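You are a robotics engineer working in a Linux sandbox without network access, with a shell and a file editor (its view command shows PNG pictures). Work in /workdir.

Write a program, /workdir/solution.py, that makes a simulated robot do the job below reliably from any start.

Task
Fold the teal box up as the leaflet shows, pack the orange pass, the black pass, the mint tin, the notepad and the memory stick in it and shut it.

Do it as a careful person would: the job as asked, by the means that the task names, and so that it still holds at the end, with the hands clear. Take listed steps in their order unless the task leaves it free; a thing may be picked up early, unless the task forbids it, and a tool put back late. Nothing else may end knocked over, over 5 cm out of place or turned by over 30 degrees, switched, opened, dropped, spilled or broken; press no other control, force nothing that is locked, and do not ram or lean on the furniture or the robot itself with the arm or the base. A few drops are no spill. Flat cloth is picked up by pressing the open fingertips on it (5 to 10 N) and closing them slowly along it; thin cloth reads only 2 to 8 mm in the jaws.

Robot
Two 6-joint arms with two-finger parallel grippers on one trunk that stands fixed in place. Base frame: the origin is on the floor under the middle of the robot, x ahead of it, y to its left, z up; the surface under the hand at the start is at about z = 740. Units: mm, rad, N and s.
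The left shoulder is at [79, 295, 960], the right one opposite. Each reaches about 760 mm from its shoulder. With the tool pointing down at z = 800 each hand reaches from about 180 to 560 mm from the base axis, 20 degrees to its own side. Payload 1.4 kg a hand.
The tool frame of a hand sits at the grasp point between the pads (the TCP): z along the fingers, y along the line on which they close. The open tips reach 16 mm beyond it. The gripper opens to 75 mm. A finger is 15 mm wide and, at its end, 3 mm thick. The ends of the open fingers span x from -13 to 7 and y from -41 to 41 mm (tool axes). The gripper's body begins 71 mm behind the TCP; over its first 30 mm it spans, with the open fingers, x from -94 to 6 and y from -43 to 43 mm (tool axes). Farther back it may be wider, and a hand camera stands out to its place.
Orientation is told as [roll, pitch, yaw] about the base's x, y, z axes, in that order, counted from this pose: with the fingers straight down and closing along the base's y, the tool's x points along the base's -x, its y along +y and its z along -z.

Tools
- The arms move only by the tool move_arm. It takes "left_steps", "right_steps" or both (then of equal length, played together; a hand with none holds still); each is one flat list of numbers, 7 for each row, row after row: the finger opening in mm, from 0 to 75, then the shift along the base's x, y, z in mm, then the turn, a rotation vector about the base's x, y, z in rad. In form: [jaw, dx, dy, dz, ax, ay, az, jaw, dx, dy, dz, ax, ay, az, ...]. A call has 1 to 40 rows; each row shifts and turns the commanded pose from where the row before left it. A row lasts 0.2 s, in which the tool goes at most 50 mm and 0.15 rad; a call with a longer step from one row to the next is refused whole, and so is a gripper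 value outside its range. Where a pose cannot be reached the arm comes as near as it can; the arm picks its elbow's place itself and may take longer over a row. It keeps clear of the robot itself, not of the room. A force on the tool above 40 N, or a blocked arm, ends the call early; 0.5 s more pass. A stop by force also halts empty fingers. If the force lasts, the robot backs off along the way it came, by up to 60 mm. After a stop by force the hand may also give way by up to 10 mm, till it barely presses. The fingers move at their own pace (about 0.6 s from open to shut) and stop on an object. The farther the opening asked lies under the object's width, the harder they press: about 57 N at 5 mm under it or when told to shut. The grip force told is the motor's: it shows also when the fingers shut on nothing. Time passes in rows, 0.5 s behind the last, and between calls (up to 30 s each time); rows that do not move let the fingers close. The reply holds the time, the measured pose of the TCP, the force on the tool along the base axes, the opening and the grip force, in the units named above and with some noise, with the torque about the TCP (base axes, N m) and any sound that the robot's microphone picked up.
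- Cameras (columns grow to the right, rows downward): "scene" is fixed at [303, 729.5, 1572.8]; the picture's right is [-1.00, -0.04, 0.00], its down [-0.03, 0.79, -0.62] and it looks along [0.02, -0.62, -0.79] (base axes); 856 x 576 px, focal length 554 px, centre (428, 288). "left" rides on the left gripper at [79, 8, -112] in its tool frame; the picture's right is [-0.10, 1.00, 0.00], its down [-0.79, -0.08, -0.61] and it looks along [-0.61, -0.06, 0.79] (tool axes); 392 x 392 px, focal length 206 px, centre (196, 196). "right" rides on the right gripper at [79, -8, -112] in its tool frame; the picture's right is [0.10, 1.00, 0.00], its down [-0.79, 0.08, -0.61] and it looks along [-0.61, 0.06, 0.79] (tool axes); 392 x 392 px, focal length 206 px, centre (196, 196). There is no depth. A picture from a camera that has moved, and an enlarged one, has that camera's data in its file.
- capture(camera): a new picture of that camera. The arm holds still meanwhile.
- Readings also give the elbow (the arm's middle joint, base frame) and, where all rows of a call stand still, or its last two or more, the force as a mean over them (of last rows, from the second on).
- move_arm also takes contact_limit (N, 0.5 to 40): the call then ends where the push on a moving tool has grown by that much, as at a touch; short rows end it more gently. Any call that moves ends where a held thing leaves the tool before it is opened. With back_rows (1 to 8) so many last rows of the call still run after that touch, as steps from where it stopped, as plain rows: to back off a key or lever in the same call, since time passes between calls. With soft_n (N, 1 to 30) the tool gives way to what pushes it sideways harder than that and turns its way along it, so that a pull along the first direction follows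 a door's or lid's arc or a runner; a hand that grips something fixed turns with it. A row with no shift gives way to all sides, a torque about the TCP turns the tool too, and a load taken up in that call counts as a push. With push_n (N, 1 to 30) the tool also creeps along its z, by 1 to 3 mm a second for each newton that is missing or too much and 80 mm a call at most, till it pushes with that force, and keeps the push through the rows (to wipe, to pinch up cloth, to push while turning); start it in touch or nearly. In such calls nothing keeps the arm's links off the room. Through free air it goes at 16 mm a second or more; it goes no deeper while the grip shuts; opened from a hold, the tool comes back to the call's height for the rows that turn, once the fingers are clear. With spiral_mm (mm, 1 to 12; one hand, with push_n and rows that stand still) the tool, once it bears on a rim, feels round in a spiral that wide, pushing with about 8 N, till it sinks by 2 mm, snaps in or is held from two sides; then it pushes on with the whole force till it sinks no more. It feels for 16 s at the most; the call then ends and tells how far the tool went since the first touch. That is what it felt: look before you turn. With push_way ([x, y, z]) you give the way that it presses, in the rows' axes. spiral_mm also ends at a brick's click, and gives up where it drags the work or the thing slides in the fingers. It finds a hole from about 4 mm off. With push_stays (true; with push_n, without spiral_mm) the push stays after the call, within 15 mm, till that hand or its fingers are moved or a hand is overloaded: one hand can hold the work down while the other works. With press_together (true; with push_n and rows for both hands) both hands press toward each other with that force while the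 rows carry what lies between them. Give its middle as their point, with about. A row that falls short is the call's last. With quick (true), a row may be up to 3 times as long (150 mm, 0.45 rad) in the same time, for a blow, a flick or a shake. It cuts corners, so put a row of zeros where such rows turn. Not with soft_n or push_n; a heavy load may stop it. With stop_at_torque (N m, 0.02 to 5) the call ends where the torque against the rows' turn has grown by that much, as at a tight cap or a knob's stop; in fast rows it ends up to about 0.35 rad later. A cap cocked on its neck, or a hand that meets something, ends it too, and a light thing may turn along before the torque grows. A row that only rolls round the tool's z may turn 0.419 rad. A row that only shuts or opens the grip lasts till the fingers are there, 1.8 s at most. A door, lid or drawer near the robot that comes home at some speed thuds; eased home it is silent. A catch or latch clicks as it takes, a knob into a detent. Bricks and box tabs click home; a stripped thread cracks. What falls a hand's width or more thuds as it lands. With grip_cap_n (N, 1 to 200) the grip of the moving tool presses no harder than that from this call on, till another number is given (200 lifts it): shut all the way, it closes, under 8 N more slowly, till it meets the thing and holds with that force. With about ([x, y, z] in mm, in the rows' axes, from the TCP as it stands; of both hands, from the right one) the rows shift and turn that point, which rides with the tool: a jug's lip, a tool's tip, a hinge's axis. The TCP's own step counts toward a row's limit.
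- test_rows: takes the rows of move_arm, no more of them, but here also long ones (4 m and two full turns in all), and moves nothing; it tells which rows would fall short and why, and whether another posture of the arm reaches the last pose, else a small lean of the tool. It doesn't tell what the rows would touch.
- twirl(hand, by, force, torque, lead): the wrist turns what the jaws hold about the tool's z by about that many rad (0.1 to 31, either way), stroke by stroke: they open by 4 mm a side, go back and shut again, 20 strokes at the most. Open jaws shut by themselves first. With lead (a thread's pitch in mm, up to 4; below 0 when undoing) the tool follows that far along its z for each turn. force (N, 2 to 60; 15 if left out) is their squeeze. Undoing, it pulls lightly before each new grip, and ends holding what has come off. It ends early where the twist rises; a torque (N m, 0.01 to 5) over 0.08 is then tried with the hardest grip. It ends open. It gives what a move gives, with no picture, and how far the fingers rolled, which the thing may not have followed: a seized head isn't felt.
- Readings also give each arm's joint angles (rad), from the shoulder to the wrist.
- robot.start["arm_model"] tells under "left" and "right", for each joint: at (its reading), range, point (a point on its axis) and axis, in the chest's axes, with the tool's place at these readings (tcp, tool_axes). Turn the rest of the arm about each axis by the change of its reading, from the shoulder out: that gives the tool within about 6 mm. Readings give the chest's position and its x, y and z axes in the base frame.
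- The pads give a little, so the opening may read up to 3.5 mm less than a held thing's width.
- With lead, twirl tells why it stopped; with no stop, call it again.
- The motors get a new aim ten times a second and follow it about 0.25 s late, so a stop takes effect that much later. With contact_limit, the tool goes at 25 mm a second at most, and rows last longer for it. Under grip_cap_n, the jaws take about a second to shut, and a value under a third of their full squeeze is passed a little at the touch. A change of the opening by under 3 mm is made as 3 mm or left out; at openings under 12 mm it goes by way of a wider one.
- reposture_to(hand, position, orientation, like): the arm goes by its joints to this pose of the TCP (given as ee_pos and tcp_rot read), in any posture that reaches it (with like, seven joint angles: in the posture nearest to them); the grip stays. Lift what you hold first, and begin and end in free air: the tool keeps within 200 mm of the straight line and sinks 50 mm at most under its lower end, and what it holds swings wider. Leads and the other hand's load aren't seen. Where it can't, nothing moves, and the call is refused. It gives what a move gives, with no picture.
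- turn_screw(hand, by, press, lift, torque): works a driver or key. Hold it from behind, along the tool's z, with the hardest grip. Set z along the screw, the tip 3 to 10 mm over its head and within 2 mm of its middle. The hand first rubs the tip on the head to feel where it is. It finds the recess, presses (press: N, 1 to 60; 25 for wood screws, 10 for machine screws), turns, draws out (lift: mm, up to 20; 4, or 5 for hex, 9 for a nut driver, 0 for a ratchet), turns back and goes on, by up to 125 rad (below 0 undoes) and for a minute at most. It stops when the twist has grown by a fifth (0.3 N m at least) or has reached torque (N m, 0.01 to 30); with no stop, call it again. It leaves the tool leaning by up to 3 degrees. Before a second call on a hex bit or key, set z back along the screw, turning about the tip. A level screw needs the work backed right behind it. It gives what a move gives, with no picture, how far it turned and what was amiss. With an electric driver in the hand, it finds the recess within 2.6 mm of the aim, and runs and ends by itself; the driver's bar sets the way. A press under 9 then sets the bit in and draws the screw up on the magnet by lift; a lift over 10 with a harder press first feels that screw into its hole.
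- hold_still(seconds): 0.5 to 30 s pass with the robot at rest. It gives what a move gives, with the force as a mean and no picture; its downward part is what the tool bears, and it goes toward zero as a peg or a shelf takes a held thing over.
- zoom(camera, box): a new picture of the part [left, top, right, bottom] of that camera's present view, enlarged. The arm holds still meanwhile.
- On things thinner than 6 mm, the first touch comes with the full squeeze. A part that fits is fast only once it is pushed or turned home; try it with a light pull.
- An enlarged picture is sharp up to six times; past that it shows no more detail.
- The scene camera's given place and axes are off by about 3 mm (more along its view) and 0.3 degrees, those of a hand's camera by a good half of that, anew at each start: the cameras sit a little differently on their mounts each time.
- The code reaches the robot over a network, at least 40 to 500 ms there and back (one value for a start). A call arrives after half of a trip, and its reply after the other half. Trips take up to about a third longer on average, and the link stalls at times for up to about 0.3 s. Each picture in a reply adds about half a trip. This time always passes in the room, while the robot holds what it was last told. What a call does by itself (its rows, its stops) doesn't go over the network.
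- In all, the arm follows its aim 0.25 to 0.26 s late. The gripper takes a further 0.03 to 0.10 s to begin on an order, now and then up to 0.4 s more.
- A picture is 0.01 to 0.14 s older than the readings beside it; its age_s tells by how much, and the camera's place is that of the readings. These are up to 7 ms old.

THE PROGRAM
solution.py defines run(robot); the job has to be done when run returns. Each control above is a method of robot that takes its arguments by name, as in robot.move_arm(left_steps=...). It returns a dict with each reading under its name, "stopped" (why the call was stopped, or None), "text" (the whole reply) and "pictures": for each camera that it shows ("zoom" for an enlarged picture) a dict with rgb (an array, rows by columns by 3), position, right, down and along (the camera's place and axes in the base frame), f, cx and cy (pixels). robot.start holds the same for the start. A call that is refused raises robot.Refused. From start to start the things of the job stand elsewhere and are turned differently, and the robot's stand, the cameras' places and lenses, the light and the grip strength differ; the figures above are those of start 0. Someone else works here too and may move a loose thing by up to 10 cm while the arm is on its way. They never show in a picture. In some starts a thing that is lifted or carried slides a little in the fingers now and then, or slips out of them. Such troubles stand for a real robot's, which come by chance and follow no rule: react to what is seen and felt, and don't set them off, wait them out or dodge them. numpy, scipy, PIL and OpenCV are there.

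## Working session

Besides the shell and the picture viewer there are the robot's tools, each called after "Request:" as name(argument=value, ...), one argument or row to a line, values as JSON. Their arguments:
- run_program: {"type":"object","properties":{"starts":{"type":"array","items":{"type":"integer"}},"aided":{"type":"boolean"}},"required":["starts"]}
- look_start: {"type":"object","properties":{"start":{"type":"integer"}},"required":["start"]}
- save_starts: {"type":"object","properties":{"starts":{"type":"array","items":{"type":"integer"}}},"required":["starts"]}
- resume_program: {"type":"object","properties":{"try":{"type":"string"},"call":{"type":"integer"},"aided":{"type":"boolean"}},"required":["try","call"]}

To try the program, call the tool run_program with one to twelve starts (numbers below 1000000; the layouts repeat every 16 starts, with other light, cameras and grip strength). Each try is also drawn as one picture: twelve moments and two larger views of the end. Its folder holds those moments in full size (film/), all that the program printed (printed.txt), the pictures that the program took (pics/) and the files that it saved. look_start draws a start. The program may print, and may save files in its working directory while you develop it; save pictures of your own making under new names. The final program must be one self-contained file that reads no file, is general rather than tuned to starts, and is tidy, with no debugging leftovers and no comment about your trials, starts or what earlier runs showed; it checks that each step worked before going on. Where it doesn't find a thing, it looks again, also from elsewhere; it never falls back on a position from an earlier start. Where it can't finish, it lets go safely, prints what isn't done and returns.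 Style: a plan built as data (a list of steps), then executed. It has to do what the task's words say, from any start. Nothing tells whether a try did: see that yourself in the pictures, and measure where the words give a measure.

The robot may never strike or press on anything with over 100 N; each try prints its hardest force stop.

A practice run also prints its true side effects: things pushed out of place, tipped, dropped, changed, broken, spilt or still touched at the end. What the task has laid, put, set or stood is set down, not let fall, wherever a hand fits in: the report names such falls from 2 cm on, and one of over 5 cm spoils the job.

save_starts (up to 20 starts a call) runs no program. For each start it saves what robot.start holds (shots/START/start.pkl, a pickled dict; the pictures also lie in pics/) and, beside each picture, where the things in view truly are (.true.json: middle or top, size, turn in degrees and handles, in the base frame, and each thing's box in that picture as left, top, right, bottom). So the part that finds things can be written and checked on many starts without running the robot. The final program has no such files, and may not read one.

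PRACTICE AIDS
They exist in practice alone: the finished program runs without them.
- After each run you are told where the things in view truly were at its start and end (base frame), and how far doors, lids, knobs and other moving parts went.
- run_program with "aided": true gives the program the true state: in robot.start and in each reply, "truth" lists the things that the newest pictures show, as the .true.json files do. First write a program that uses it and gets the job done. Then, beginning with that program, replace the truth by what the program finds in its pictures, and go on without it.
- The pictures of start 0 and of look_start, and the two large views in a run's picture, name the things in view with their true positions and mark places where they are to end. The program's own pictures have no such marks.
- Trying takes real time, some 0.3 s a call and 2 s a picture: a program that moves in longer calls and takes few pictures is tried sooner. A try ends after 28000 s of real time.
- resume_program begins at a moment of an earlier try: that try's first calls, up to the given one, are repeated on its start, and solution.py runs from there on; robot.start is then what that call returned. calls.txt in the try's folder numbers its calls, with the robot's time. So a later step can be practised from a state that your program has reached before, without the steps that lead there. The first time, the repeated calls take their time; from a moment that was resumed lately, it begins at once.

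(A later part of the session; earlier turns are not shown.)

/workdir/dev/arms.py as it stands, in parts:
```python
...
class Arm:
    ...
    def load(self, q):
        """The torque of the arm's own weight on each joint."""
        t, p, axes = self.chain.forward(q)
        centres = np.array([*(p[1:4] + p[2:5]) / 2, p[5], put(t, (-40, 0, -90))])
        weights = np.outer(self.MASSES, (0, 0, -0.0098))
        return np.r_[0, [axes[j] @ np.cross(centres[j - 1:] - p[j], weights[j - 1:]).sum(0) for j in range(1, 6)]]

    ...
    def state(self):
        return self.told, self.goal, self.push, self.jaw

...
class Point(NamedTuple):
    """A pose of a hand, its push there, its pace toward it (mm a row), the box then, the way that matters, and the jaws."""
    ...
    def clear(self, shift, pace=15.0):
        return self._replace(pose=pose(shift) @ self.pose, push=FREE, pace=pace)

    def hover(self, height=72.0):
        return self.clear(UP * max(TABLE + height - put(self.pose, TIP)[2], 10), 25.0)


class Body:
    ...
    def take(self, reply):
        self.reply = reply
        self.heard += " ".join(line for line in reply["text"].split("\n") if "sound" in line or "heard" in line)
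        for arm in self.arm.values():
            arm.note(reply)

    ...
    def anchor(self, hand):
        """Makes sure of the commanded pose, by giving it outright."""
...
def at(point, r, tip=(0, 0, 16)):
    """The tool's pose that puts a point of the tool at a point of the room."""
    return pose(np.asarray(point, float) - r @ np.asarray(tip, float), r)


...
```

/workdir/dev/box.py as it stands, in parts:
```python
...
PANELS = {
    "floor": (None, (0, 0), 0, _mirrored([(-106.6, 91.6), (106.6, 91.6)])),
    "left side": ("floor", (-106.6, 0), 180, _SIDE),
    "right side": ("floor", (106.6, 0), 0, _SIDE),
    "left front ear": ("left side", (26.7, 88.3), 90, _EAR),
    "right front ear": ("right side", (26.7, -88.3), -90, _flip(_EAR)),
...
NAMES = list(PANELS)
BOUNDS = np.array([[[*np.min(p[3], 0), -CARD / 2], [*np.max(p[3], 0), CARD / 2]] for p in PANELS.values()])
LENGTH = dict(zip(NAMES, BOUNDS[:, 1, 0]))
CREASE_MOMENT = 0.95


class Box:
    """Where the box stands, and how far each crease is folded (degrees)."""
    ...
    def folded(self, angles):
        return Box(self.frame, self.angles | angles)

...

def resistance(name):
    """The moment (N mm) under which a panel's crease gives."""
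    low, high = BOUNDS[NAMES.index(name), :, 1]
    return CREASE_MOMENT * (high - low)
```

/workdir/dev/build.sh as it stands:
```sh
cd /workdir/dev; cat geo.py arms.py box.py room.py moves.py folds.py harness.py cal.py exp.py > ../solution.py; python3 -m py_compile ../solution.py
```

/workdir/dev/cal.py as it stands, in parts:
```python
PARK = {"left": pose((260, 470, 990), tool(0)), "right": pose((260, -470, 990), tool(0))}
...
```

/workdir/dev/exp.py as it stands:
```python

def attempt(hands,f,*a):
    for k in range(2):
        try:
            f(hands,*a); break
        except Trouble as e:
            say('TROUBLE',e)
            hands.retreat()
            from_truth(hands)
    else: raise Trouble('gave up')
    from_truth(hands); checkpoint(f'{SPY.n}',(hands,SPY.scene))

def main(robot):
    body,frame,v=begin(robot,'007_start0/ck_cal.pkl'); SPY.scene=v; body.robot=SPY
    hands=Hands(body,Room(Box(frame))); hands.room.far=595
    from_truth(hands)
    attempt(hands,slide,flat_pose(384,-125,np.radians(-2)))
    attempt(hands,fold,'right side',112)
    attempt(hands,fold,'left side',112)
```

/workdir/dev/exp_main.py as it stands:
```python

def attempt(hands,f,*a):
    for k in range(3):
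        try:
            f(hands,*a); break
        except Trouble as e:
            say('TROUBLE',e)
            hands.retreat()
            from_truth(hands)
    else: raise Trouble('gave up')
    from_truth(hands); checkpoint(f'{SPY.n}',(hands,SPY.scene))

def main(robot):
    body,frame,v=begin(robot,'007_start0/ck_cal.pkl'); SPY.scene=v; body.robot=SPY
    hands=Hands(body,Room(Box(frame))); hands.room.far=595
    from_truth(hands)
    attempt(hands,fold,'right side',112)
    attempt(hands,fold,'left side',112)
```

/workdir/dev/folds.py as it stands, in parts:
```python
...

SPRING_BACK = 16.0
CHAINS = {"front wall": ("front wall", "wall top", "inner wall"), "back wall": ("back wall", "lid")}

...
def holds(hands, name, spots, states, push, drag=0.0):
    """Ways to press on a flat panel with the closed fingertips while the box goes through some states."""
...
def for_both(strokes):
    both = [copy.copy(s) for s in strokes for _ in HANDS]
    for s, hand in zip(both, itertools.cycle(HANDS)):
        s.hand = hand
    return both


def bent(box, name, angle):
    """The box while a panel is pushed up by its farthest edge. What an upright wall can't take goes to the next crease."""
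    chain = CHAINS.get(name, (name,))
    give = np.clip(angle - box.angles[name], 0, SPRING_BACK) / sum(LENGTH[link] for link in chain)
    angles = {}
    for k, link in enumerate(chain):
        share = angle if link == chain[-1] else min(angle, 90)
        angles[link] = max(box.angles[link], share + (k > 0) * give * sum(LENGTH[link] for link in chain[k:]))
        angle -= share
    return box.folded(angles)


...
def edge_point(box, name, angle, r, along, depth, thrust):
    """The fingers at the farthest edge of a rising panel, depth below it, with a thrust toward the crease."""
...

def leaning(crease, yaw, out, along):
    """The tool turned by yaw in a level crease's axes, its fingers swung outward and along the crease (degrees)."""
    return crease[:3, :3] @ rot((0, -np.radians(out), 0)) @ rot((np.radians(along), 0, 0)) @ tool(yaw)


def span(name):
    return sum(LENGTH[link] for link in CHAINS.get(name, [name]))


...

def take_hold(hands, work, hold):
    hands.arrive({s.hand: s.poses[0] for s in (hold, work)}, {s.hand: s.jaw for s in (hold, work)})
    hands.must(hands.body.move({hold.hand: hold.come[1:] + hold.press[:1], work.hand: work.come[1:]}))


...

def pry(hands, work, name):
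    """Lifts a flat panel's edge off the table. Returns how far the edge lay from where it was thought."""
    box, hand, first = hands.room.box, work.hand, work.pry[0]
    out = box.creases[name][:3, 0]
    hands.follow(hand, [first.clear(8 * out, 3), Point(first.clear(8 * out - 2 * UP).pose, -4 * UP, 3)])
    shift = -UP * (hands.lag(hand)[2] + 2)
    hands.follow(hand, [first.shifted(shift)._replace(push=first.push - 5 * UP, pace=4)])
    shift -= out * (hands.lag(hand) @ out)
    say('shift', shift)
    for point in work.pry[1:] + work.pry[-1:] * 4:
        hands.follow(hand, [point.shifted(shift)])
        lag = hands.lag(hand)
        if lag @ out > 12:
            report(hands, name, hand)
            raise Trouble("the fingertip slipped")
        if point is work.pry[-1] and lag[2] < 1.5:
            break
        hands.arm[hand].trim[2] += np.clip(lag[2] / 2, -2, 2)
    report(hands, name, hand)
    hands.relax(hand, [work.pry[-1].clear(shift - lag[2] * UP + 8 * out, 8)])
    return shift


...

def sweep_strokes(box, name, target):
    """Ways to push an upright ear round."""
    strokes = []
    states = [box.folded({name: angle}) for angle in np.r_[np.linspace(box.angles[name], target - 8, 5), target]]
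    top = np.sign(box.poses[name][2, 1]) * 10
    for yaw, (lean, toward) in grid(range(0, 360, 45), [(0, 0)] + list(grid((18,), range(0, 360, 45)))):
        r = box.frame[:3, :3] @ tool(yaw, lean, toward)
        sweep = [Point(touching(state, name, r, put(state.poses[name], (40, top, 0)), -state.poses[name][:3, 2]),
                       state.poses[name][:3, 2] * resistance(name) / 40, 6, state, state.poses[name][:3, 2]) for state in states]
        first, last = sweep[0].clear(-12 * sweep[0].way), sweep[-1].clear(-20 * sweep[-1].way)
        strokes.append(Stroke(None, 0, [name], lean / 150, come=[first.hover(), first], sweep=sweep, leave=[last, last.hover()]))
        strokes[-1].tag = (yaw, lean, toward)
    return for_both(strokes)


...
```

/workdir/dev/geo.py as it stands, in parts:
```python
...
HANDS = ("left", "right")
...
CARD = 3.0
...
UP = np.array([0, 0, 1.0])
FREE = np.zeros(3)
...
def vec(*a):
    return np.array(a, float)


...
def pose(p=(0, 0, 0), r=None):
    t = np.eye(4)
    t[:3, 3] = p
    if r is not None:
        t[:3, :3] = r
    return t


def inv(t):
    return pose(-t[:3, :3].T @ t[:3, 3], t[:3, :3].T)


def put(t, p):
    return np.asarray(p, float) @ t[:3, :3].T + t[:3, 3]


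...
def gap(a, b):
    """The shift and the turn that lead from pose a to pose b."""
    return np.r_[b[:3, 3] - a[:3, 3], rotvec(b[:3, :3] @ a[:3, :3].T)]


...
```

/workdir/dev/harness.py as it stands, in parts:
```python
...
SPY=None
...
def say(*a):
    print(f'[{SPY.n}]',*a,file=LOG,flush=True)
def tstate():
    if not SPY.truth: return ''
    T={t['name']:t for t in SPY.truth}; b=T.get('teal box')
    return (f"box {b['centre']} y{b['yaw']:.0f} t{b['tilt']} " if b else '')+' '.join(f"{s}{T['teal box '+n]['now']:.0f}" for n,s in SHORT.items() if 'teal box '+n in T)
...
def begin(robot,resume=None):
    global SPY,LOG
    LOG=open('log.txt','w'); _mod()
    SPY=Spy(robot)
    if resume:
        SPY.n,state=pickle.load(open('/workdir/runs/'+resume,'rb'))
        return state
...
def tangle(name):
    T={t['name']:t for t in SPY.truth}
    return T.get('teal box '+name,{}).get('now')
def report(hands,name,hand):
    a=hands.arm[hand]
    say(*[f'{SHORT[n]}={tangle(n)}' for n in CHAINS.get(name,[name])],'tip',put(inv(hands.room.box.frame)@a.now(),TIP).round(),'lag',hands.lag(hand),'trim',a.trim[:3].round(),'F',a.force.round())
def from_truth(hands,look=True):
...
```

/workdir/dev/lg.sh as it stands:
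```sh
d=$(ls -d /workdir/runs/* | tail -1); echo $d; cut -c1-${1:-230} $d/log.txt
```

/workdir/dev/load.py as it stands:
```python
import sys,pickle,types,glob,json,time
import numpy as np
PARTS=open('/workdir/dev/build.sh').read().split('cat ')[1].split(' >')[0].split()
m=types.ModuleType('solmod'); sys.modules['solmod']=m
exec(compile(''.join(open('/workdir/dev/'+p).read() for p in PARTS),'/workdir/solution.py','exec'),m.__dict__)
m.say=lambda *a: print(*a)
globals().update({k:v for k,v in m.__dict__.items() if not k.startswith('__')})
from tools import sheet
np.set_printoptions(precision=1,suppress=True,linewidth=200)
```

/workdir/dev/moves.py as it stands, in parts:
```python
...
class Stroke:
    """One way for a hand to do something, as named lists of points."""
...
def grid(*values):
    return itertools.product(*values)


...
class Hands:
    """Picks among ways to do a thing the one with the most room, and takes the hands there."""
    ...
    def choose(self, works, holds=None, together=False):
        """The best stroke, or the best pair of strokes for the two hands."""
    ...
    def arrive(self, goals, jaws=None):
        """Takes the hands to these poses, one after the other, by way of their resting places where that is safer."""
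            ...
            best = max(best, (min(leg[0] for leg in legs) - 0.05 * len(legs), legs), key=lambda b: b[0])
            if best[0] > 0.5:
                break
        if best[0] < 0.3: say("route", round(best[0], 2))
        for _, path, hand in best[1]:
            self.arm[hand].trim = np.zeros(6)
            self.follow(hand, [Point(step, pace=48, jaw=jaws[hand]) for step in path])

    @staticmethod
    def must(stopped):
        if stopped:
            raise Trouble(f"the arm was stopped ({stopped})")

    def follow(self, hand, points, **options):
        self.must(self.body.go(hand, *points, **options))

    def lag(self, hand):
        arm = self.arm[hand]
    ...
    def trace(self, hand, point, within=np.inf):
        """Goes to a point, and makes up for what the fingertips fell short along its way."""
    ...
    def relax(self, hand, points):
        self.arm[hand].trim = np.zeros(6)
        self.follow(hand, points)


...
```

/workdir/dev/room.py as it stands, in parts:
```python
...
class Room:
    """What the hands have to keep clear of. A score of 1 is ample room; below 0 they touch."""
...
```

```bash
cd /workdir/runs; cut -c1-150 014_start0/log.txt | head -50; grep -h "Rs=\|Ls=\|Fl=" 02[0-6]*/log.txt | awk '{print $2}' | tr '\n' ' ' | cut -c1-900
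```

```text
[42] hold [ -0.2 175.6   8.3] [-1.  -2.  26.5]
[45] == lean 10 N 7 [  2.2 361.6   0.7] [0.8 6.6 1.5] box [365.0, -128.0, 742.0]
[47] 3 [  2.1 361.8   3.3] [ 0.4  6.2 -1.9] 2.9 0.0
[49] 6 [  2.3 361.5   5. ] [-0.1  5.8 -2.4] 5.5 0.0
[51] 9 [  2.  361.4   6.7] [ 1.   6.3 -2.6] 7.8 0.0
[53] 12 [  2.1 361.3   8.1] [ 0.6  6.2 -2.5] 9.7 0.0
[55] 15 [  1.9 361.2   9.4] [ 0.9  5.8 -2.9] 10.8 0.0
[57] 18 [  0.9 340.4  17. ] [-0.7  0.8 -1.2] -0.0 0.0
[61] == lean 10 N 14 [  1.2 362.1   0.8] [ 1.9 12.6  2.9] box [365.0, -128.0, 742.0]
[63] 3 [  1.3 362.1   2.6] [ 0.6 12.  -1.8] 2.1 0.0
[65] 6 [  1.1 362.    5.4] [ 1.1 11.7 -1.5] 5.7 0.0
[67] 9 [  1.  362.    6.2] [ 0.2 11.2 -2. ] 7.2 0.0
[69] 12 [  1.3 361.6   8.6] [ 0.4 11.7 -2.2] 9.8 0.0
[71] 15 [  1.2 361.4  10.2] [ 0.1 11.1 -2.5] 12.0 0.0
[73] 18 [ -3.3 317.9  18.6] [ 0.1  0.4 -1.7] 0.1 0.0
[77] == lean 10 N 20 [  2.3 359.3   0.3] [-4.2 15.8  0.5] box [364.0, -131.0, 742.0]
[79] 3 [  2.2 359.4   2.3] [ 0.4 15.3 -1.6] 3.0 0.1
[81] 6 [  2.  359.4   5. ] [ 0.3 15.9 -2. ] 6.8 0.0
[83] 9 [  2.6 358.9   7.7] [ 0.3 14.7 -1.9] 9.7 0.0
[85] 12 [  2.1 358.3   9.9] [ 0.3 15.4 -1.7] 12.7 0.0
[87] 15 [  2.4 358.1  11.5] [ 0.1 14.3 -2. ] 14.8 0.0
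[89] 18 [  2.2 356.5  15.9] [-0.3 14.8 -0.8] 20.3 0.0
[91] 21 [ -0.8 293.1  29.9] [ 0.3 -0.5 -0.9] 4.6 0.0
[93] 25 [  0.8 288.1  32.9] [-0.2 -0.4 -0.8] 4.6 0.0
[95] 30 [  3.7 285.6  37.9] [ 0.4  0.2 -0.8] 4.6 0.0
[97] 35 [  3.9 284.7  40.2] [-0.3  0.2 -0.9] 4.6 0.0
[99] 40 [  4.1 282.1  42.9] [-0.4  0.3 -0.9] 4.6 0.0
[101] 45 [  4.9 280.1  46.9] [ 0.   0.4 -0.6] 4.6 0.0
[105] == lean 3 N 10 [  0.7 357.7   1.3] [-3.   9.7  0.4] box [364.0, -132.0, 742.0]
[107] 3 [  0.8 358.    3.4] [-0.2  7.  -1.6] 8.2 0.0
[109] 6 [  0.5 357.6   6.3] [ 0.7  7.3 -1.2] 12.0 0.0
[111] 9 [  0.6 357.4   7.5] [-0.   7.2 -2. ] 13.7 0.0
[113] 12 [  0.6 356.7   9.9] [ 0.1  7.2 -1.6] 16.8 0.0
[115] 15 [  0.6 356.   12. ] [ 0.1  7.4 -2.3] 19.1 0.0
[117] 18 [  0.5 355.7  12.9] [-0.1  7.1 -2.8] 20.7 0.0
[119] 21 [  0.5 355.3  15. ] [-0.6  7.7 -2.5] 23.5 0.0
[121] 25 [  0.5 353.3  18.6] [ 1.2  6.8 -2.4] 28.5 0.0
[123] 30 [  0.6 351.5  22.2] [ 0.1  7.6 -1.5] 33.6 0.0
[125] 35 [  0.3 349.   26. ] [-0.   7.2 -0.8] 39.4 0.0
[127] 40 [  0.4 345.5  29.9] [-0.3  6.2 -0.8] 46.6 0.0
[129] 45 [  0.3 341.4  33.7] [-0.3  6.1  0.2] 53.8 0.0
[131] rel 37.8
[132] 45 [  0.9 347.3  24.6] [-0.7  1.7 -0.2] 37.2
[133]   back [ 0.1 -0.7  0.7] 26.2
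[134] 60 [ -1.2 338.1  28.1] [ 2.5 -0.1 -2. ] 26.1
[135]   back [ 2.3 -0.8 -0.5] 23.7
[136] 75 [ -1.1 330.7  30.9] [-0.7  0.8 -0.6] 23.7
[137]   back [ 2.2 -0.7 -0.6] 23.7
[138] 90 [ -0.9 323.8  34.1] [-1.3  1.6 -0.9] 23.7
[139]   back [-1.1 -1.1  1. ] 23.7
Rs=4.1 Rs=-0.0 Rs=0.0 Rs=0.0 Rs=0.0 Rs=0.0 Rs=0.0 Rs=0.0 Rs=0.0 Rs=0.0 Rs=0.0 Ls=7.5 Ls=0.3 Ls=0.3 Ls=0.3 Ls=0.3 Ls=0.3 Ls=0.3 Ls=0.3 Ls=0.3 Ls=0.3 Ls=0.3 Rs=13.1 Rs=0.0 Rs=1.1 Rs=8.4 Rs=13.7 
```

```bash
cd /workdir/dev
cp exp.py exp_main.py; python3 - <<'E'
s=open('exp.py').read()
a=s.index('def main')
s=s[:a]+'''def main(robot):
    body,frame,v=begin(robot,'007_start0/ck_cal.pkl'); SPY.scene=v; body.robot=SPY; SPY.n=77
    hands=Hands(body,Room(Box(frame))); hands.room.far=595
    body.take(robot.start)
    for h in HANDS: body.arm[h].jaw=0; body.anchor(h)
    from_truth(hands)
    box=hands.room.box; name='right side'
    r=leaning(box.creases[name],-90,0,0)
    def P(a,f): 
        p=edge_point(box.folded({name:0}),name,a,r,-30,11,0); return p._replace(push=p.way*f)
    pts=[P(a,5) for a in (60,90,120,150)]
    work=Stroke('right',0,[name],0,come=[pts[0].clear(vec(15,0,0)).hover(),pts[0].clear(vec(15,0,0))],go=pts)
    work,hold=hands.choose([work],holds(hands,'floor',[(-40,30,0),(-60,50,0),(-70,60,0),(-30,60,0)],[box],-26*UP))
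    take_hold(hands,work,hold)
    now=60
    for target,wait in ((110,0),(110,25),(125,0),(140,0),(155,0),(172,0)):
        for a in [a for a in (75,90,105,120,135,150) if now<a<target-5]+[target]:
            hands.trace('right',P(a,np.interp(a,(60,180),(0,9))),2)
        report(hands,name,'right')
        if wait: body.take(SPY.hold_still(seconds=wait)); report(hands,name,'right')
        hands.relax('right',[P(a,0) for a in (150,130,110,90,70,55) if a<target]); now=55
        report(hands,name,'right'); say(tstate()[:30])
    body.take(SPY.hold_still(seconds=25)); report(hands,name,'right')
'''
open('exp.py','w').write(s)
E
sh build.sh
```

```text
(no output)
```

Request:
resume_program(
  try="runs/031_start0",
  call=77,
  aided=true,
)

```text
start 0: the program ran to its end; ended at 283 s after 57 calls; force stops 0; side effects: welcome is still touched; picture: runs/032_start0/film.png
truly, at the start (base frame, mm): teal box middle [365.0, -128.0, 741.0], turned -2.0 degrees; orange pass middle [271.0, -389.0, 748.0], turned -129.0 degrees; teal box inside top [365.0, -126.0, 743.0], turned -2.0 degrees; black pass middle [449.0, -418.0, 748.0], turned 164.0 degrees; mint tin middle [298.0, 353.0, 749.0], turned -4.0 degrees; notepad middle [403.0, 476.0, 749.0], turned -64.0 degrees; memory stick middle [384.0, 349.0, 749.0], turned 103.0 degrees; teal box lid flap middle [379.0, 212.0, 741.0], turned to 0.0 degrees (shut 90.0, open 0.0); teal box lid middle [374.0, 104.0, 741.0], turned to 0.0 degrees (shut 90.0, open 0.0); teal box right lid wing middle [497.0, 102.0, 741.0], turned to 0.0 degrees (shut 90.0, open 0.0); teal box left lid wing middle [252.0, 112.0, 741.0], turned to 0.0 degrees (shut 90.0, open 0.0); teal box left side middle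 [232.0, -122.0, 741.0], turned to 0.0 degrees (shut 90.0, open 0.0); teal box left back ear middle [237.0, -5.0, 741.0], turned to 0.0 degrees (shut 90.0, open 0.0); teal box back wall middle [370.0, -9.0, 741.0], turned to -0.0 degrees (shut 90.0, open 0.0); teal box left front ear middle [227.0, -239.0, 741.0], turned to -0.0 degrees (shut 90.0, open 0.0); teal box right back ear middle [502.0, -16.0, 741.0], turned to 0.0 degrees (shut 90.0, open 0.0)
truly, at the end (base frame, mm): teal box middle [370.0, -136.0, 741.0], turned -3.0 degrees; orange pass middle [271.0, -389.0, 748.0], turned -129.0 degrees; teal box inside top [370.0, -134.0, 743.0], turned -3.0 degrees; black pass middle [449.0, -418.0, 748.0], turned 164.0 degrees; mint tin middle [298.0, 353.0, 749.0], turned -4.0 degrees; notepad middle [403.0, 476.0, 749.0], turned -64.0 degrees; memory stick middle [384.0, 349.0, 749.0], turned 103.0 degrees; teal box right side middle [475.0, -141.0, 768.0], turned to 94.1 degrees (shut 90.0, open 0.0); teal box right front ear middle [489.0, -252.0, 769.0], turned to -41.7 degrees (shut 90.0, open 0.0); teal box back wall middle [376.0, -18.0, 742.0], turned to 0.1 degrees (shut 90.0, open 0.0); teal box left side middle [237.0, -130.0, 742.0], turned to 0.5 degrees (shut 90.0, open 0.0); teal box left back ear middle [243.0, -13.0, 742.0], turned to 0.1 degrees (shut 90.0, open 0.0); teal box right back ear middle [499.0, -32.0, 769.0], turned to -41.7 degrees (shut 90.0, open 0.0); teal box front wall middle [365.0, -254.0, 742.0], turned to 0.1 degrees (shut 90.0, open 0.0); teal box lid middle [381.0, 95.0, 742.0], turned to -0.1 degrees (shut 90.0, open 0.0); teal box left front ear middle [232.0, -248.0, 742.0], turned to 0.1 degrees (shut 90.0, open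 0.0)
truly, parts that move: teal box lid flap turns from 90 (shut) to 0 (open) degrees: 0 at the start, 0 to 0.5 on the way, 0.4 at the end; teal box lid turns from 90 (shut) to 0 (open) degrees: 0 at the start, -0.2 to 0 on the way, -0.1 at the end; teal box right lid wing turns from 90 (shut) to 0 (open) degrees: 0 at the start, 0 to 0.1 on the way, 0.1 at the end; teal box left lid wing turns from 90 (shut) to 0 (open) degrees: 0 at the start, 0 to 0.4 on the way, 0.4 at the end; teal box left side turns from 90 (shut) to 0 (open) degrees: 0 at the start, 0 to 0.5 on the way, 0.5 at the end; teal box left back ear turns from 90 (shut) to 0 (open) degrees: 0 at the start, 0 to 0.1 on the way, 0.1 at the end; teal box back wall turns from 90 (shut) to 0 (open) degrees: -0 at the start, -0.1 to 0.1 on the way, 0.1 at the end; teal box left front ear turns from 90 (shut) to 0 (open) degrees: -0 at the start, -0 to 0.1 on the way, 0.1 at the end
```

```bash
cd /workdir/dev; sh lg.sh 150 | head -60
```

```text
/workdir/runs/032_start0
[78] anchor left [0. 0. 0.] 
[79] anchor right [0. 0. 0.] 
[80] TRUTH box [370.0, -136.0, 742.0] y-2 t0 Rs62 Rf-1 Rb-1 F0 B0 Lid-0 Lw0 Rw0 Fl0
[80] choose 0.94 right 0 0.98 left [-60  50 -90  18 -70] 1.00
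[87] Rs=108.7 tip [ 98. -28.  42.] lag [-1.3 -1.8  0.9] trim [-2.  0.  0.] F [6. 2. 1.]
[88] Rs=62.3 tip [141. -30.  34.] lag [0.4 0.3 0. ] trim [0. 0. 0.] F [-10.  -1.   1.]
[88] box [370.0, -136.0, 741.0] y-2
[91] Rs=108.2 tip [ 98. -30.  39.] lag [-2.2 -0.1  3.2] trim [0. 0. 0.] F [ 6. -0. -1.]
[92] Rs=108.2 tip [ 98. -30.  39.] lag [-2.   0.1  3.3] trim [0. 0. 0.] F [ 5. -0.  2.]
[93] Rs=62.3 tip [142. -30.  33.] lag [0.1 0.3 0.9] trim [0. 0. 0.] F [-5. -1.  0.]
[93] box [370.0, -136.0, 741.0] y-2
[98] Rs=126.9 tip [ 87. -30.  34.] lag [-1.3  0.1  4.4] trim [-2.  0. -1.] F [ 6. -0.  2.]
[99] Rs=66.3 tip [142. -31.  35.] lag [-0.3  0.6 -0.9] trim [0. 0. 0.] F [-4. -1.  0.]
[99] box [370.0, -136.0, 741.0] y-3
[106] Rs=137.1 tip [ 81. -29.  30.] lag [-4.5 -0.8  1.2] trim [-3.  0. -3.] F [ 6. -0.  6.]
[107] Rs=76.2 tip [142. -32.  34.] lag [-0.3  1.7  0.1] trim [0. 0. 0.] F [-6. -0. -0.]
[107] box [370.0, -136.0, 741.0] y-3
[117] Rs=146.7 tip [ 80. -28.  22.] lag [-10.4  -1.9   0.1] trim [-12.   0. -25.] F [ 4. -2. 18.]
[118] Rs=84.3 tip [141. -32.  34.] lag [0.9 1.7 0.4] trim [0. 0. 0.] F [-4. -1. -0.]
[118] box [370.0, -136.0, 741.0] y-3
[132] Rs=161.7 tip [ 65. -29.  13.] lag [ 0.2 -0.6 -3.4] trim [ -8.   0. -36.] F [-1. -4. 30.]
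[133] Rs=94.1 tip [141. -29.  34.] lag [ 1.1 -1.2  0.1] trim [0. 0. 0.] F [-4. -1.  1.]
[133] box [370.0, -136.0, 741.0] y-3
[134] Rs=94.1 tip [141. -29.  34.] lag [ 1.  -1.2 -0. ] trim [0. 0. 0.] F [-3.  0.  0.]
```

```bash
cd /workdir/dev
python3 - <<'E'
from load import *
np.set_printoptions(precision=2,suppress=True,linewidth=200)
L=pickle.load(open('/workdir/runs/031_start0/calls.pkl','rb'))
for n,name,kw,r in L:
    if n in (59,60,62,63,71,72):
        rows=np.array(kw['right_steps']).reshape(-1,7)
        T={t['name']:t for t in r['truth']}
        print(n,len(rows),rows[:,1:].sum(0),r['right_ee_pos'],r['right_tcp_rot'],r['right_contact_force'],r['right_moment'],r['right_grip_width'],r['right_grip_force'],r['right_joint angles'],T['teal box right side']['now'],r['clock'])
E
python3 -c "
from PIL import Image
im=Image.open('/workdir/runs/031_start0/film.png'); print(im.size)"; ls /workdir/runs/031_start0/film
```

```text
59 18 [-127.93  -19.31  -71.82   -0.12    0.33    0.03] [480.4, -165.9, 753.6] [-0.108, -0.023, -1.517] [9.7, -3.2, 24.3] [0.17, -0.09, 0.05] 24.8 0.1 [0.211, 0.96, 0.0, 1.339, 0.955, 1.574, 1.731] 61.5 110.7
60 10 [-91.99 -26.15 -44.45  -0.02  -0.44   0.17] [466.4, -164.6, 736.5] [0.635, -0.094, -1.532] [8.6, 0.9, 23.1] [-0.32, 0.95, -0.15] 20.5 9.6 [0.314, 0.67, 0.0, 2.307, -0.438, 1.806, 1.742] 108.0 113.3
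62 18 [-127.93  -19.31  -71.82   -0.12    0.33    0.03] [481.7, -165.6, 753.3] [-0.105, -0.021, -1.517] [11.7, -3.3, 25.8] [0.06, -0.12, 0.05] 28.1 0.1 [0.211, 0.96, 0.0, 1.339, 0.949, 1.574, 1.73] 58.4 122.0
63 10 [-90.9  -26.02 -43.87  -0.02  -0.44   0.17] [479.1, -164.2, 747.5] [0.698, -0.073, -1.559] [-1.7, -1.6, 2.8] [0.02, 0.09, -0.03] 23.8 2.7 [0.309, 0.665, 0.0, 2.309, -0.497, 1.815, 1.756] 104.9 125.2
71 18 [-124.25  -21.19  -68.39   -0.11    0.33    0.03] [477.7, -172.4, 751.5] [-0.106, -0.021, -1.518] [6.0, -2.1, 25.0] [0.07, -0.13, 0.05] 29.9 0.0 [0.199, 0.946, 0.0, 1.374, 0.93, 1.576, 1.719] 68.1 139.4
72 10 [-90.12 -24.58 -43.49  -0.03  -0.44   0.17] [476.8, -170.7, 749.6] [0.705, -0.079, -1.557] [-1.1, -0.9, 2.4] [-0.06, 0.18, 0.01] 24.8 2.5 [0.293, 0.653, 0.0, 2.334, -0.52, 1.808, 1.737] 102.7 143.1
(1280, 1000)
00_49s.png
01_58s.png
02_71s.png
03_79s.png
04_85s.png
05_91s.png
06_106s.png
07_113s.png
08_122s.png
09_129s.png
10_147s.png
11_148s.png
```

```bash
cd /workdir/dev; python3 - <<'E'
from load import *
for run in ('029','031'):
  L=pickle.load(open(f'/workdir/runs/{run}_start0/calls.pkl','rb'))
  print([(n,r['right_grip_width'],r['right_grip_force'],{t['name']:t for t in r['truth']}['teal box right side']['now']) for n,name,kw,r in L if name=='move_arm' and 'grip_cap_n' in kw])
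E
```

```text
[(44, 60.8, 15.1, 0.3), (49, 54.7, 15.7, 9.4), (54, 48.2, 16.2, 20.4), (59, 43.9, 13.7, 31.7), (64, 52.6, 15.7, 14.9)]
[(50, 62.3, 15.6, 0.4), (53, 59.8, 14.9, 14.9), (56, 43.2, 2.4, 46.5), (59, 24.8, 0.1, 61.5), (62, 28.1, 0.1, 58.4), (71, 29.9, 0.0, 68.1)]
```

```bash
cd /workdir/dev; cp exp_main.py exp.py; python3 - <<'E'
s=open('box.py').read()
s=s.replace("CREASE_MOMENT = 0.95\n","")
a=s.index('def resistance')
s=s[:a]+'''def rest_after(peak):
    """The angle to which a crease springs back."""
    return np.interp(peak, (14, 127, 180), (0, 68, 108))


def moment(box, name, angle):
    """What it takes (N mm) to hold a crease at an angle."""
    low, high = BOUNDS[NAMES.index(name), :, 1]
    return 0.023 * (high - low) * (angle - max(box.angles[name], rest_after(angle)))


def sprung(box, loaded):
    """The box after a load is gone."""
    return box.folded({name: max(box.angles[name], rest_after(angle)) for name, angle in loaded.angles.items()})
'''
open('box.py','w').write(s)
s=open('folds.py').read()
a=s.index('def bent('); b=s.index('def leaning(')
s=s[:a]+s[b:]
a=s.index('def span('); b=s.index('def take_hold(')
s=s[:a]+s[b:]
a=s.index('def pry('); b=s.index('def sweep_strokes')
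s=s[:a]+'''class Straddle:
    """Open fingers over a short panel: one stands on its parent, back from the crease, the other moves the panel."""

    def __init__(self, box, name, yaw, lean, along, swing):
        self.box, self.name, self.yaw, self.lean, self.along, self.swing = box, name, yaw, lean, along, swing

    def point(self, back, swing, width, angle=None, press=18.0, thrust=0.0, squeeze=0.0):
        crease = self.box.creases[self.name]
        r = leaning(crease, self.yaw, swing, self.lean)
        heel = vec(-6 * np.sign(r[2, 0]) * bool(self.lean), -np.sign(r[:, 1] @ crease[:3, 0]) * (width / 2 + 3), 16)
        return Point(at(put(crease, (-back - 3, self.along, CARD / 2)), r, heel), -press * UP - thrust * crease[:3, 0], 8,
                     self.box if angle is None else self.box.folded({self.name: angle}), None, width - squeeze)

    def span(self, rest):
        """How far back the standing finger can be, and the opening at which the other one meets the edge."""
        edge = LENGTH[self.name] * np.cos(np.radians(rest)) + CARD / 2
        back = 8 if rest < 22 else min(69 - edge, LENGTH[self.name] + 8)
        return back, back + edge

    def over(self, back, angle):
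        """The point at which the moving finger has pushed the panel past upright to an angle."""
        a = np.radians(angle)
        arc = np.degrees(np.arctan2(0.65 * back * np.sin(a) - CARD * np.cos(a), back + 0.65 * back * np.cos(a)))
        swing = min(angle - 90, self.swing, arc if angle > 130 else 90)
        width = (CARD / 2 * (1 + np.cos(a)) + back * np.sin(a)) / np.sin(a - np.radians(swing))
        return self.point(back, swing, width, angle, squeeze=1)


def fold_strokes(box, name, target):
    strokes = []
    touched = [n for n in NAMES if name in (n, PANELS[n][0])] + [PANELS[name][0]]
    for yaw, lean, along, swing in grid((-90, 90), (-12, 0, 12), (-40, 0, 40), (30, 42)):
        hand = Straddle(box, name, yaw, lean, along, swing)
        back, width = hand.span(box.angles[name])
        first, far = hand.point(back, -2, min(width + 9, 75)), hand.span(70)[0]
        turn = [hand.point(back, swing, width - 4, swing + 20, thrust=6), hand.over(far, 90), hand.over(far, min(target, 130))]
        strokes.append(Stroke(None, first.jaw, touched, abs(lean) / 30 + abs(along) / 1000 + (42 - swing) / 60,
                              come=[first.hover(), first.clear(9 * UP), first], turn=turn, leave=[hand.point(far, -2, 75).hover(80)]))
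        strokes[-1].straddle, strokes[-1].tag = hand, (yaw, lean, along, swing)
    return for_both(strokes)


def fold(hands, name, target):
    """Folds a short panel with one hand: it lifts it by its edge, a bit at a time, till the jaws can push it over."""
    box = hands.room.box
    work = hands.choose(fold_strokes(box, name, target))
    hand, arm, rest, point = work.hand, hands.arm[work.hand], box.angles[name], work.straddle.point
    def rep(what):
        t = inv(box.creases[name]) @ arm.now()
        s = np.sign(t[0, 1])
        say(what, tangle(name), 'w', arm.width, 'G', hands.body.reply[hand+'_grip_force'], 'a', np.degrees(np.arctan2(t[0, 2], -t[2, 2])).round(), 'in', put(t, (0, -s * arm.width / 2, 16)).round(),
            'F', arm.force.round(), tstate()[5:17],tstate()[26:30])
    hands.arrive({hand: work.poses[0]}, {hand: work.jaw})
    for _ in range(7):
        back, width = work.straddle.span(rest)
        first = point(back, -2, min(width + 9, 75))
        grip = [point(back, -2, w, squeeze=3) for w in np.arange(first.jaw - 5, width - 1, -5)] + [point(back, -2, width - 3, thrust=4, squeeze=6)] * 3
        hands.follow(hand, [first.clear(7 * UP), first.clear(FREE, 3), first] + grip, grip_cap_n=13)
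        rep(f'grip {width:.0f}')
        if rest < 22 or arm.width > width - 6:
            width, swing = arm.width, 27 if rest < 5 else work.straddle.swing
            hands.follow(hand, [point(back, a, width, thrust=6, squeeze=7) for a in np.linspace(-2, swing, 6)[1:]])
            peak = 1.2 * (rest + swing + 2)
        else:
            peak = target if back > 38 else min(target, 90 + work.straddle.swing)
            closing = [point(back, 0, w, squeeze=1) for w in np.arange(arm.width - 4, back + 2, -5)]
            over = [work.straddle.over(back, a) for a in np.linspace(90, peak, int(peak - 90) // 7 + 2)]
            hands.follow(hand, closing + over + over[-1:] * 2)
            swing = np.degrees(np.arcsin((over[-1].pose[:3, 2] @ box.creases[name][:3, 0])))
        rep(f'turn {peak:.0f}')
        rest = max(rest, rest_after(peak))
        swing = max(swing, 25)
        opening = [point(back, swing, w, press=12) for w in np.linspace(arm.width, 75, int(75 - arm.width) // 9 + 2)[1:]]
        hands.follow(hand, opening + opening[-1:] + [opening[-1].clear(FREE, 8), opening[-1].clear(7 * UP)])
        rep(f'rest {rest:.0f}')
        if peak == target:
            break
    hands.follow(hand, [opening[-1].hover(90)])
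    hands.room.box = box.folded({name: rest})


'''+s[b:]
s=s.replace("SPRING_BACK = 16.0\n","")
s=s.replace("state.poses[name][:3, 2] * resistance(name) / 40","state.poses[name][:3, 2] * moment(box, name, state.angles[name]) / 40")
open('folds.py','w').write(s)
s=open('exp.py').read()
a=s.index("def main")
s=s[:a]+'''def load(robot,ck):
    hands,v=begin(robot,ck); SPY.scene=v; hands.body.robot=SPY
    return hands

def main(robot):
    hands=load(robot,'031_start0/ck_47.pkl')
    attempt(hands,fold,'right side',132)
    attempt(hands,fold,'left side',132)
    for name in ('right lid wing','left lid wing','lid flap'):
        attempt(hands,fold,name,172)
'''
open('exp.py','w').write(s)
E
sh build.sh
```

```text
(no output)
```

Request:
resume_program(
  try="runs/031_start0",
  call=47,
  aided=true,
)

```text
start 0: the program ran to its end; ended at 145 s after 30 calls; force stops 0; side effects: none; picture: runs/033_start0/film.png
truly, at the start (base frame, mm): teal box middle [365.0, -128.0, 741.0], turned -2.0 degrees; orange pass middle [271.0, -389.0, 748.0], turned -129.0 degrees; teal box inside top [365.0, -126.0, 743.0], turned -2.0 degrees; black pass middle [449.0, -418.0, 748.0], turned 164.0 degrees; mint tin middle [298.0, 353.0, 749.0], turned -4.0 degrees; notepad middle [403.0, 476.0, 749.0], turned -64.0 degrees; memory stick middle [384.0, 349.0, 749.0], turned 103.0 degrees; teal box lid flap middle [379.0, 212.0, 741.0], turned to 0.0 degrees (shut 90.0, open 0.0); teal box lid middle [374.0, 104.0, 741.0], turned to 0.0 degrees (shut 90.0, open 0.0); teal box right lid wing middle [497.0, 102.0, 741.0], turned to 0.0 degrees (shut 90.0, open 0.0); teal box left lid wing middle [252.0, 112.0, 741.0], turned to 0.0 degrees (shut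 90.0, open 0.0); teal box left side middle [232.0, -122.0, 741.0], turned to 0.0 degrees (shut 90.0, open 0.0); teal box left back ear middle [237.0, -5.0, 741.0], turned to 0.0 degrees (shut 90.0, open 0.0); teal box back wall middle [370.0, -9.0, 741.0], turned to -0.0 degrees (shut 90.0, open 0.0); teal box left front ear middle [227.0, -239.0, 741.0], turned to -0.0 degrees (shut 90.0, open 0.0); teal box right back ear middle [502.0, -16.0, 741.0], turned to 0.0 degrees (shut 90.0, open 0.0)
truly, at the end (base frame, mm): teal box middle [396.0, -122.0, 741.0], turned -4.0 degrees; teal box inside top [397.0, -120.0, 743.0], turned -4.0 degrees; mint tin middle [298.0, 353.0, 749.0], turned -4.0 degrees; notepad middle [403.0, 476.0, 749.0], turned -64.0 degrees; memory stick middle [384.0, 349.0, 749.0], turned 103.0 degrees; teal box left side middle [264.0, -113.0, 742.0], turned to 1.1 degrees (shut 90.0, open 0.0); teal box lid middle [413.0, 109.0, 741.0], turned to -0.0 degrees (shut 90.0, open 0.0); teal box back wall middle [405.0, -4.0, 741.0], turned to -0.0 degrees (shut 90.0, open 0.0); teal box left front ear middle [255.0, -230.0, 742.0], turned to 0.0 degrees (shut 90.0, open 0.0); teal box left back ear middle [272.0, 5.0, 742.0], turned to 0.0 degrees (shut 90.0, open 0.0); teal box right lid wing middle [536.0, 103.0, 742.0], turned to 0.4 degrees (shut 90.0, open 0.0); teal box lid flap middle [421.0, 217.0, 742.0], turned to 0.0 degrees (shut 90.0, open 0.0); teal box left lid wing middle [291.0, 121.0, 742.0], turned to 0.0 degrees (shut 90.0, open 0.0); teal box right back ear middle [537.0, -14.0, 748.0], turned to 0.0 degrees (shut 90.0, open 0.0); teal box front wall middle [388.0, -240.0, 742.0], turned to 0.0 degrees (shut 90.0, open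 0.0); teal box wall top middle [386.0, -270.0, 742.0], turned to -0.0 degrees (shut 90.0, open 0.0)
truly, parts that move: teal box lid flap turns from 90 (shut) to 0 (open) degrees: 0 at the start, 0 to 0 on the way, 0 at the end; teal box lid turns from 90 (shut) to 0 (open) degrees: 0 at the start, 0 to 0 on the way, -0 at the end; teal box right lid wing turns from 90 (shut) to 0 (open) degrees: 0 at the start, 0 to 0.4 on the way, 0.4 at the end; teal box left lid wing turns from 90 (shut) to 0 (open) degrees: 0 at the start, 0 to 0 on the way, 0 at the end; teal box left side turns from 90 (shut) to 0 (open) degrees: 0 at the start, 0 to 3.6 on the way, 1.1 at the end; teal box left back ear turns from 90 (shut) to 0 (open) degrees: 0 at the start, 0 to 0 on the way, 0 at the end; teal box back wall turns from 90 (shut) to 0 (open) degrees: -0 at the start, -0 to -0 on the way, -0 at the end; teal box left front ear turns from 90 (shut) to 0 (open) degrees: -0 at the start, -0 to -0 on the way, 0 at the end
EXC
```

```bash
cd /workdir/dev; sh lg.sh 130 | head -90
```

```text
/workdir/runs/033_start0
[47] choose 0.47 right [-90   0 -40  42] 0.51
[49] grip 62 0.2 w 61.2 G 14.4 a -2.0 in [-10. -35.   5.] F [ 6. -1. 18.] 386.0, -125.  y-2
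[50] turn 35 11.0 w 54.4 G 0.0 a 28.0 in [ -5. -36.   5.] F [ 4. -2. 20.] 385.0, -124.  y-2
[51] rest 13 11.0 w 74.9 G 0.0 a 27.0 in [ -8. -38.  10.] F [-1. -1. -3.] 385.0, -124.  y-2
[52] grip 61 11.5 w 59.4 G 13.8 a -2.0 in [-10. -37.   5.] F [ 5. -2. 18.] 386.0, -124.  y-2
[53] turn 68 59.6 w 51.5 G 4.9 a 43.0 in [ -4. -38.   7.] F [ 5. -1. 16.] 384.0, -124.  y-3
[54] rest 32 27.6 w 74.9 G 0.1 a 42.0 in [ -6. -40.  11.] F [-1.  1. -3.] 384.0, -124.  y-3
[55] grip 69 28.9 w 68.4 G 9.0 a -2.0 in [-26. -38.   4.] F [ 5. -1. 18.] 384.0, -124.  y-3
[56] turn 92 73.2 w 61.2 G 0.1 a 43.0 in [-23. -38.   6.] F [ 3. -1. 18.] 384.0, -124.  y-3
[57] rest 47 34.0 w 74.9 G 0.2 a 42.0 in [-22. -40.  12.] F [ 2.  1. -4.] 384.0, -124.  y-3
[58] grip 69 -0.0 w 60.8 G 5.0 a -0.0 in [-22. -36.   4.] F [ 3. -3. 20.] 382.0, -123.  y-3
[59] turn 132 13.0 w 21.6 G 0.0 a 44.0 in [-26. -40.   5.] F [ 1. -0. 13.] 377.0, -123.  y-4
[60] rest 72 13.0 w 74.5 G 0.1 a 42.0 in [-30. -41.  12.] F [-1. -1. -2.] 375.0, -123.  y-4
[62] TRUTH box [375.0, -123.0, 742.0] y-4 t0 Rs13 Rf0 Rb0 F0 B0 Lid-0 Lw0 Rw0 Fl0
[62] CHECKPOINT 62
[62] choose 0.31 right [-90   0 -40  30] 0.55
[62] route 0.27
[64] STOP None ['right row 15 (row 15: the arm would meet the other arm; short by 5.0 mm and 0.017 rad)']
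[64] TROUBLE the arm was stopped (out of reach)
[67] anchor left [-0.2  0.   0.2] 
[68] anchor right [ 0.4 -0.3  0.1] 
[69] TRUTH box [381.0, -123.0, 742.0] y-4 t0 Ls0 Lf0 Lb0 Rb0 B-0 Lid0 Lw0 Rw0 Fl0
[69] choose 0.5 right [-90   0   0  30] 0.70
[69] route 0.0
[71] grip 62 0.2 w 56.9 G 11.7 a -2.0 in [-5.  2.  2.] F [-8.  0. 18.] 381.0, -123.  y-4
[72] STOP None ['right row 2 (row 2: the arm would meet the other arm; short by 9.0 mm and 0.07 rad)']
[72] TROUBLE the arm was stopped (out of reach)
[75] anchor left [-0.2 -0.2  0.4] 
[76] anchor right [-0.1 -0.3  0. ] 
[77] TRUTH box [396.0, -122.0, 741.0] y-4 t0 Ls1 Lf0 Lb0 Rb0 B-0 Lid-0 Lw0 Rw0 Fl0
    attempt(hands,fold,'left side',132)
    ~~~~~~~^^^^^^^^^^^^^^^^^^^^^^^^^^^^
  File "solution.py", line 1120, in attempt
    else: raise Trouble('gave up')
          ^^^^^^^^^^^^^^^^^^^^^^^^
solmod.Trouble: gave up
```

```bash
cd /workdir/dev; python3 - <<'E'
s=open('folds.py').read()
a=s.index('    def span(self, rest)'); b=s.index('    def over(self')
s=s[:a]+s[b:]
s=s.replace("press=18.0","press=21.0")
a=s.index('def fold_strokes'); b=s.index('def sweep_strokes')
s=s[:a]+'''def fold_strokes(box, name, target):
    strokes, back, width = [], 9, LENGTH[name] + 19
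    touched = [n for n in NAMES if name in (n, PANELS[n][0])] + [PANELS[name][0]]
    for yaw, lean, along, swing in grid((-90, 90), (-12, 0, 12), (-40, 0, 40), (30, 42)):
        hand = Straddle(box, name, yaw, lean, along, swing)
        first = hand.point(back, -2, width)
        turn = [hand.point(back, swing, width - 14, swing + 20, thrust=6), hand.point(back, swing, back, 90 + swing, thrust=3)]
        if target > 140:
            turn += [hand.point(46, -2, 75, 70), hand.over(46, 130), hand.over(46, target)]
        strokes.append(Stroke(None, width, touched, abs(lean) / 30 + abs(along) / 1000 + (42 - swing) / 60,
                              come=[first.hover(), first.clear(9 * UP), first], turn=turn, leave=[hand.point(back, swing, 75, 70).hover(80)]))
        strokes[-1].straddle, strokes[-1].tag = hand, (yaw, lean, along, swing)
    return for_both(strokes)


def fold(hands, name, target):
    """Folds a short panel with one hand: it lifts it by its edge, a bit at a time, till the jaws can push it over."""
    box = hands.room.box
    work = hands.choose(fold_strokes(box, name, target))
    hand, arm, rest, point = work.hand, hands.arm[work.hand], box.angles[name], work.straddle.point
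    def rep(what):
        t = inv(box.creases[name]) @ arm.now()
        s = np.sign(t[0, 1])
        say(what, tangle(name), 'w', arm.width, 'G', hands.body.reply[hand+'_grip_force'], 'a', np.degrees(np.arctan2(t[0, 2], -t[2, 2])).round(), 'in', put(t, (0, -s * arm.width / 2, 16)).round(),
            'F', arm.force.round(), tstate()[5:17],tstate()[26:30])

    def land(back, width):
        first = point(back, -2, width)
        return [first.clear(7 * UP), first.clear(FREE, 3), first]

    def release(back, swing):
        opening = [point(back, swing, w, press=14) for w in np.linspace(arm.width, work.jaw, int(work.jaw - arm.width) // 9 + 2)[1:]]
        hands.follow(hand, opening + opening[-1:] + [opening[-1].clear(FREE, 8), opening[-1].clear(7 * UP)])
        rep('rest')

    hands.alone(work)
    for _ in range(6):
        if rest > 60 and target > 140:
            break
        width = 10 + LENGTH[name] * np.cos(np.radians(rest))
        jaw, swing = (width - 8, 27) if rest < 5 else (3, work.straddle.swing)
        grip = [point(9, -2, width, thrust=4)._replace(jaw=jaw)]
        hands.follow(hand, land(9, work.jaw) + grip * (4 if rest < 22 else 12), grip_cap_n=13)
        rep('grip')
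        width = arm.width
        hands.follow(hand, [point(9, a, width, thrust=6 if width > 20 else 2)._replace(jaw=jaw) for a in np.linspace(-2, swing, 6)[1:]] + [point(9, swing, width, thrust=4)._replace(jaw=jaw)] * 5 * int(rest > 22))
        rep('turn')
        done = arm.width < 18
        rest = rest_after(90 + swing if done else 1.1 * (rest + swing + 2))
        release(9, swing)
        if done:
            break
    if target > 140:
        over = [work.straddle.over(46, a) for a in np.linspace(90, target, 14)]
        hands.follow(hand, land(46, 75) + [point(46, 0, w, squeeze=1) for w in range(70, 48, -5)] + over + over[-1:] * 2, grip_cap_n=18)
        rep('over')
        hands.follow(hand, over[-2:1:-2])
        rest = rest_after(target)
        release(46, 5)
    hands.follow(hand, [Point(arm.goal).hover(90)])
    hands.room.box = box.folded({name: rest})


'''+s[b:]
open('folds.py','w').write(s)
s=open('moves.py').read()
s=s.replace('''    @staticmethod
    def must''','''    def alone(self, work):
        """Takes one hand to the start of its stroke and the other out of the way."""
        other = HANDS[work.hand == "left"]
        away = {other: PARK[other]} if np.linalg.norm(gap(self.arm[other].goal, PARK[other])[:3]) > 30 else {}
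        self.arrive(away | {work.hand: work.poses[0]}, {work.hand: work.jaw})

    @staticmethod
    def must''')
open('moves.py','w').write(s)
E
sh build.sh
```

```text
(no output)
```

Request:
resume_program(
  try="runs/031_start0",
  call=47,
  aided=true,
)

```text
start 0: the program ran to its end; ended at 390 s after 96 calls; force stops 1, the hardest at 40 N; side effects: none; picture: runs/034_start0/film.png
truly, at the start (base frame, mm): teal box middle [365.0, -128.0, 741.0], turned -2.0 degrees; orange pass middle [271.0, -389.0, 748.0], turned -129.0 degrees; teal box inside top [365.0, -126.0, 743.0], turned -2.0 degrees; black pass middle [449.0, -418.0, 748.0], turned 164.0 degrees; mint tin middle [298.0, 353.0, 749.0], turned -4.0 degrees; notepad middle [403.0, 476.0, 749.0], turned -64.0 degrees; memory stick middle [384.0, 349.0, 749.0], turned 103.0 degrees; teal box lid flap middle [379.0, 212.0, 741.0], turned to 0.0 degrees (shut 90.0, open 0.0); teal box lid middle [374.0, 104.0, 741.0], turned to 0.0 degrees (shut 90.0, open 0.0); teal box right lid wing middle [497.0, 102.0, 741.0], turned to 0.0 degrees (shut 90.0, open 0.0); teal box left lid wing middle [252.0, 112.0, 741.0], turned to 0.0 degrees (shut 90.0, open 0.0); teal box left side middle [232.0, -122.0, 741.0], turned to 0.0 degrees (shut 90.0, open 0.0); teal box left back ear middle [237.0, -5.0, 741.0], turned to 0.0 degrees (shut 90.0, open 0.0); teal box back wall middle [370.0, -9.0, 741.0], turned to -0.0 degrees (shut 90.0, open 0.0); teal box left front ear middle [227.0, -239.0, 741.0], turned to -0.0 degrees (shut 90.0, open 0.0); teal box right back ear middle [502.0, -16.0, 741.0], turned to 0.0 degrees (shut 90.0, open 0.0)
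truly, at the end (base frame, mm): teal box middle [419.0, -124.0, 742.0], turned -4.0 degrees; orange pass middle [271.0, -389.0, 748.0], turned -129.0 degrees; teal box inside top [419.0, -123.0, 743.0], turned -4.0 degrees; black pass middle [449.0, -418.0, 748.0], turned 164.0 degrees; mint tin middle [298.0, 353.0, 749.0], turned -4.0 degrees; notepad middle [403.0, 476.0, 749.0], turned -64.0 degrees; memory stick middle [384.0, 349.0, 749.0], turned 103.0 degrees; teal box lid flap middle [440.0, 194.0, 764.0], turned to 87.4 degrees (shut 90.0, open 0.0); teal box left lid wing middle [324.0, 117.0, 760.0], turned to 63.8 degrees (shut 90.0, open 0.0); teal box lid middle [435.0, 106.0, 741.0], turned to 0.0 degrees (shut 90.0, open 0.0); teal box right lid wing middle [537.0, 103.0, 762.0], turned to 88.9 degrees (shut 90.0, open 0.0); teal box back wall middle [427.0, -6.0, 742.0], turned to -0.0 degrees (shut 90.0, open 0.0); teal box left back ear middle [294.0, 2.0, 742.0], turned to 0.4 degrees (shut 90.0, open 0.0); teal box right back ear middle [542.0, -15.0, 766.0], turned to 0.0 degrees (shut 90.0, open 0.0); teal box inner wall middle [407.0, -301.0, 742.0], turned to 0.0 degrees (shut 90.0, open 0.0); teal box left side middle [286.0, -115.0, 742.0], turned to 0.0 degrees (shut 90.0, open 0.0)
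truly, parts that move: teal box lid flap turns from 90 (shut) to 0 (open) degrees: 0 at the start, 0 to 167.2 on the way, 87.4 at the end; teal box lid turns from 90 (shut) to 0 (open) degrees: 0 at the start, 0 to 0.1 on the way, 0 at the end; teal box right lid wing turns from 90 (shut) to 0 (open) degrees: 0 at the start, 0 to 171.2 on the way, 88.9 at the end; teal box left lid wing turns from 90 (shut) to 0 (open) degrees: 0 at the start, 0 to 117.5 on the way, 63.8 at the end; teal box left side turns from 90 (shut) to 0 (open) degrees: 0 at the start, 0 to 0.6 on the way, 0 at the end; teal box left back ear turns from 90 (shut) to 0 (open) degrees: 0 at the start, 0 to 0.4 on the way, 0.4 at the end; teal box back wall turns from 90 (shut) to 0 (open) degrees: -0 at the start, -0.1 to -0 on the way, -0 at the end; teal box left front ear turns from 90 (shut) to 0 (open) degrees: -0 at the start, -0 to 0.1 on the way, 0 at the end
```

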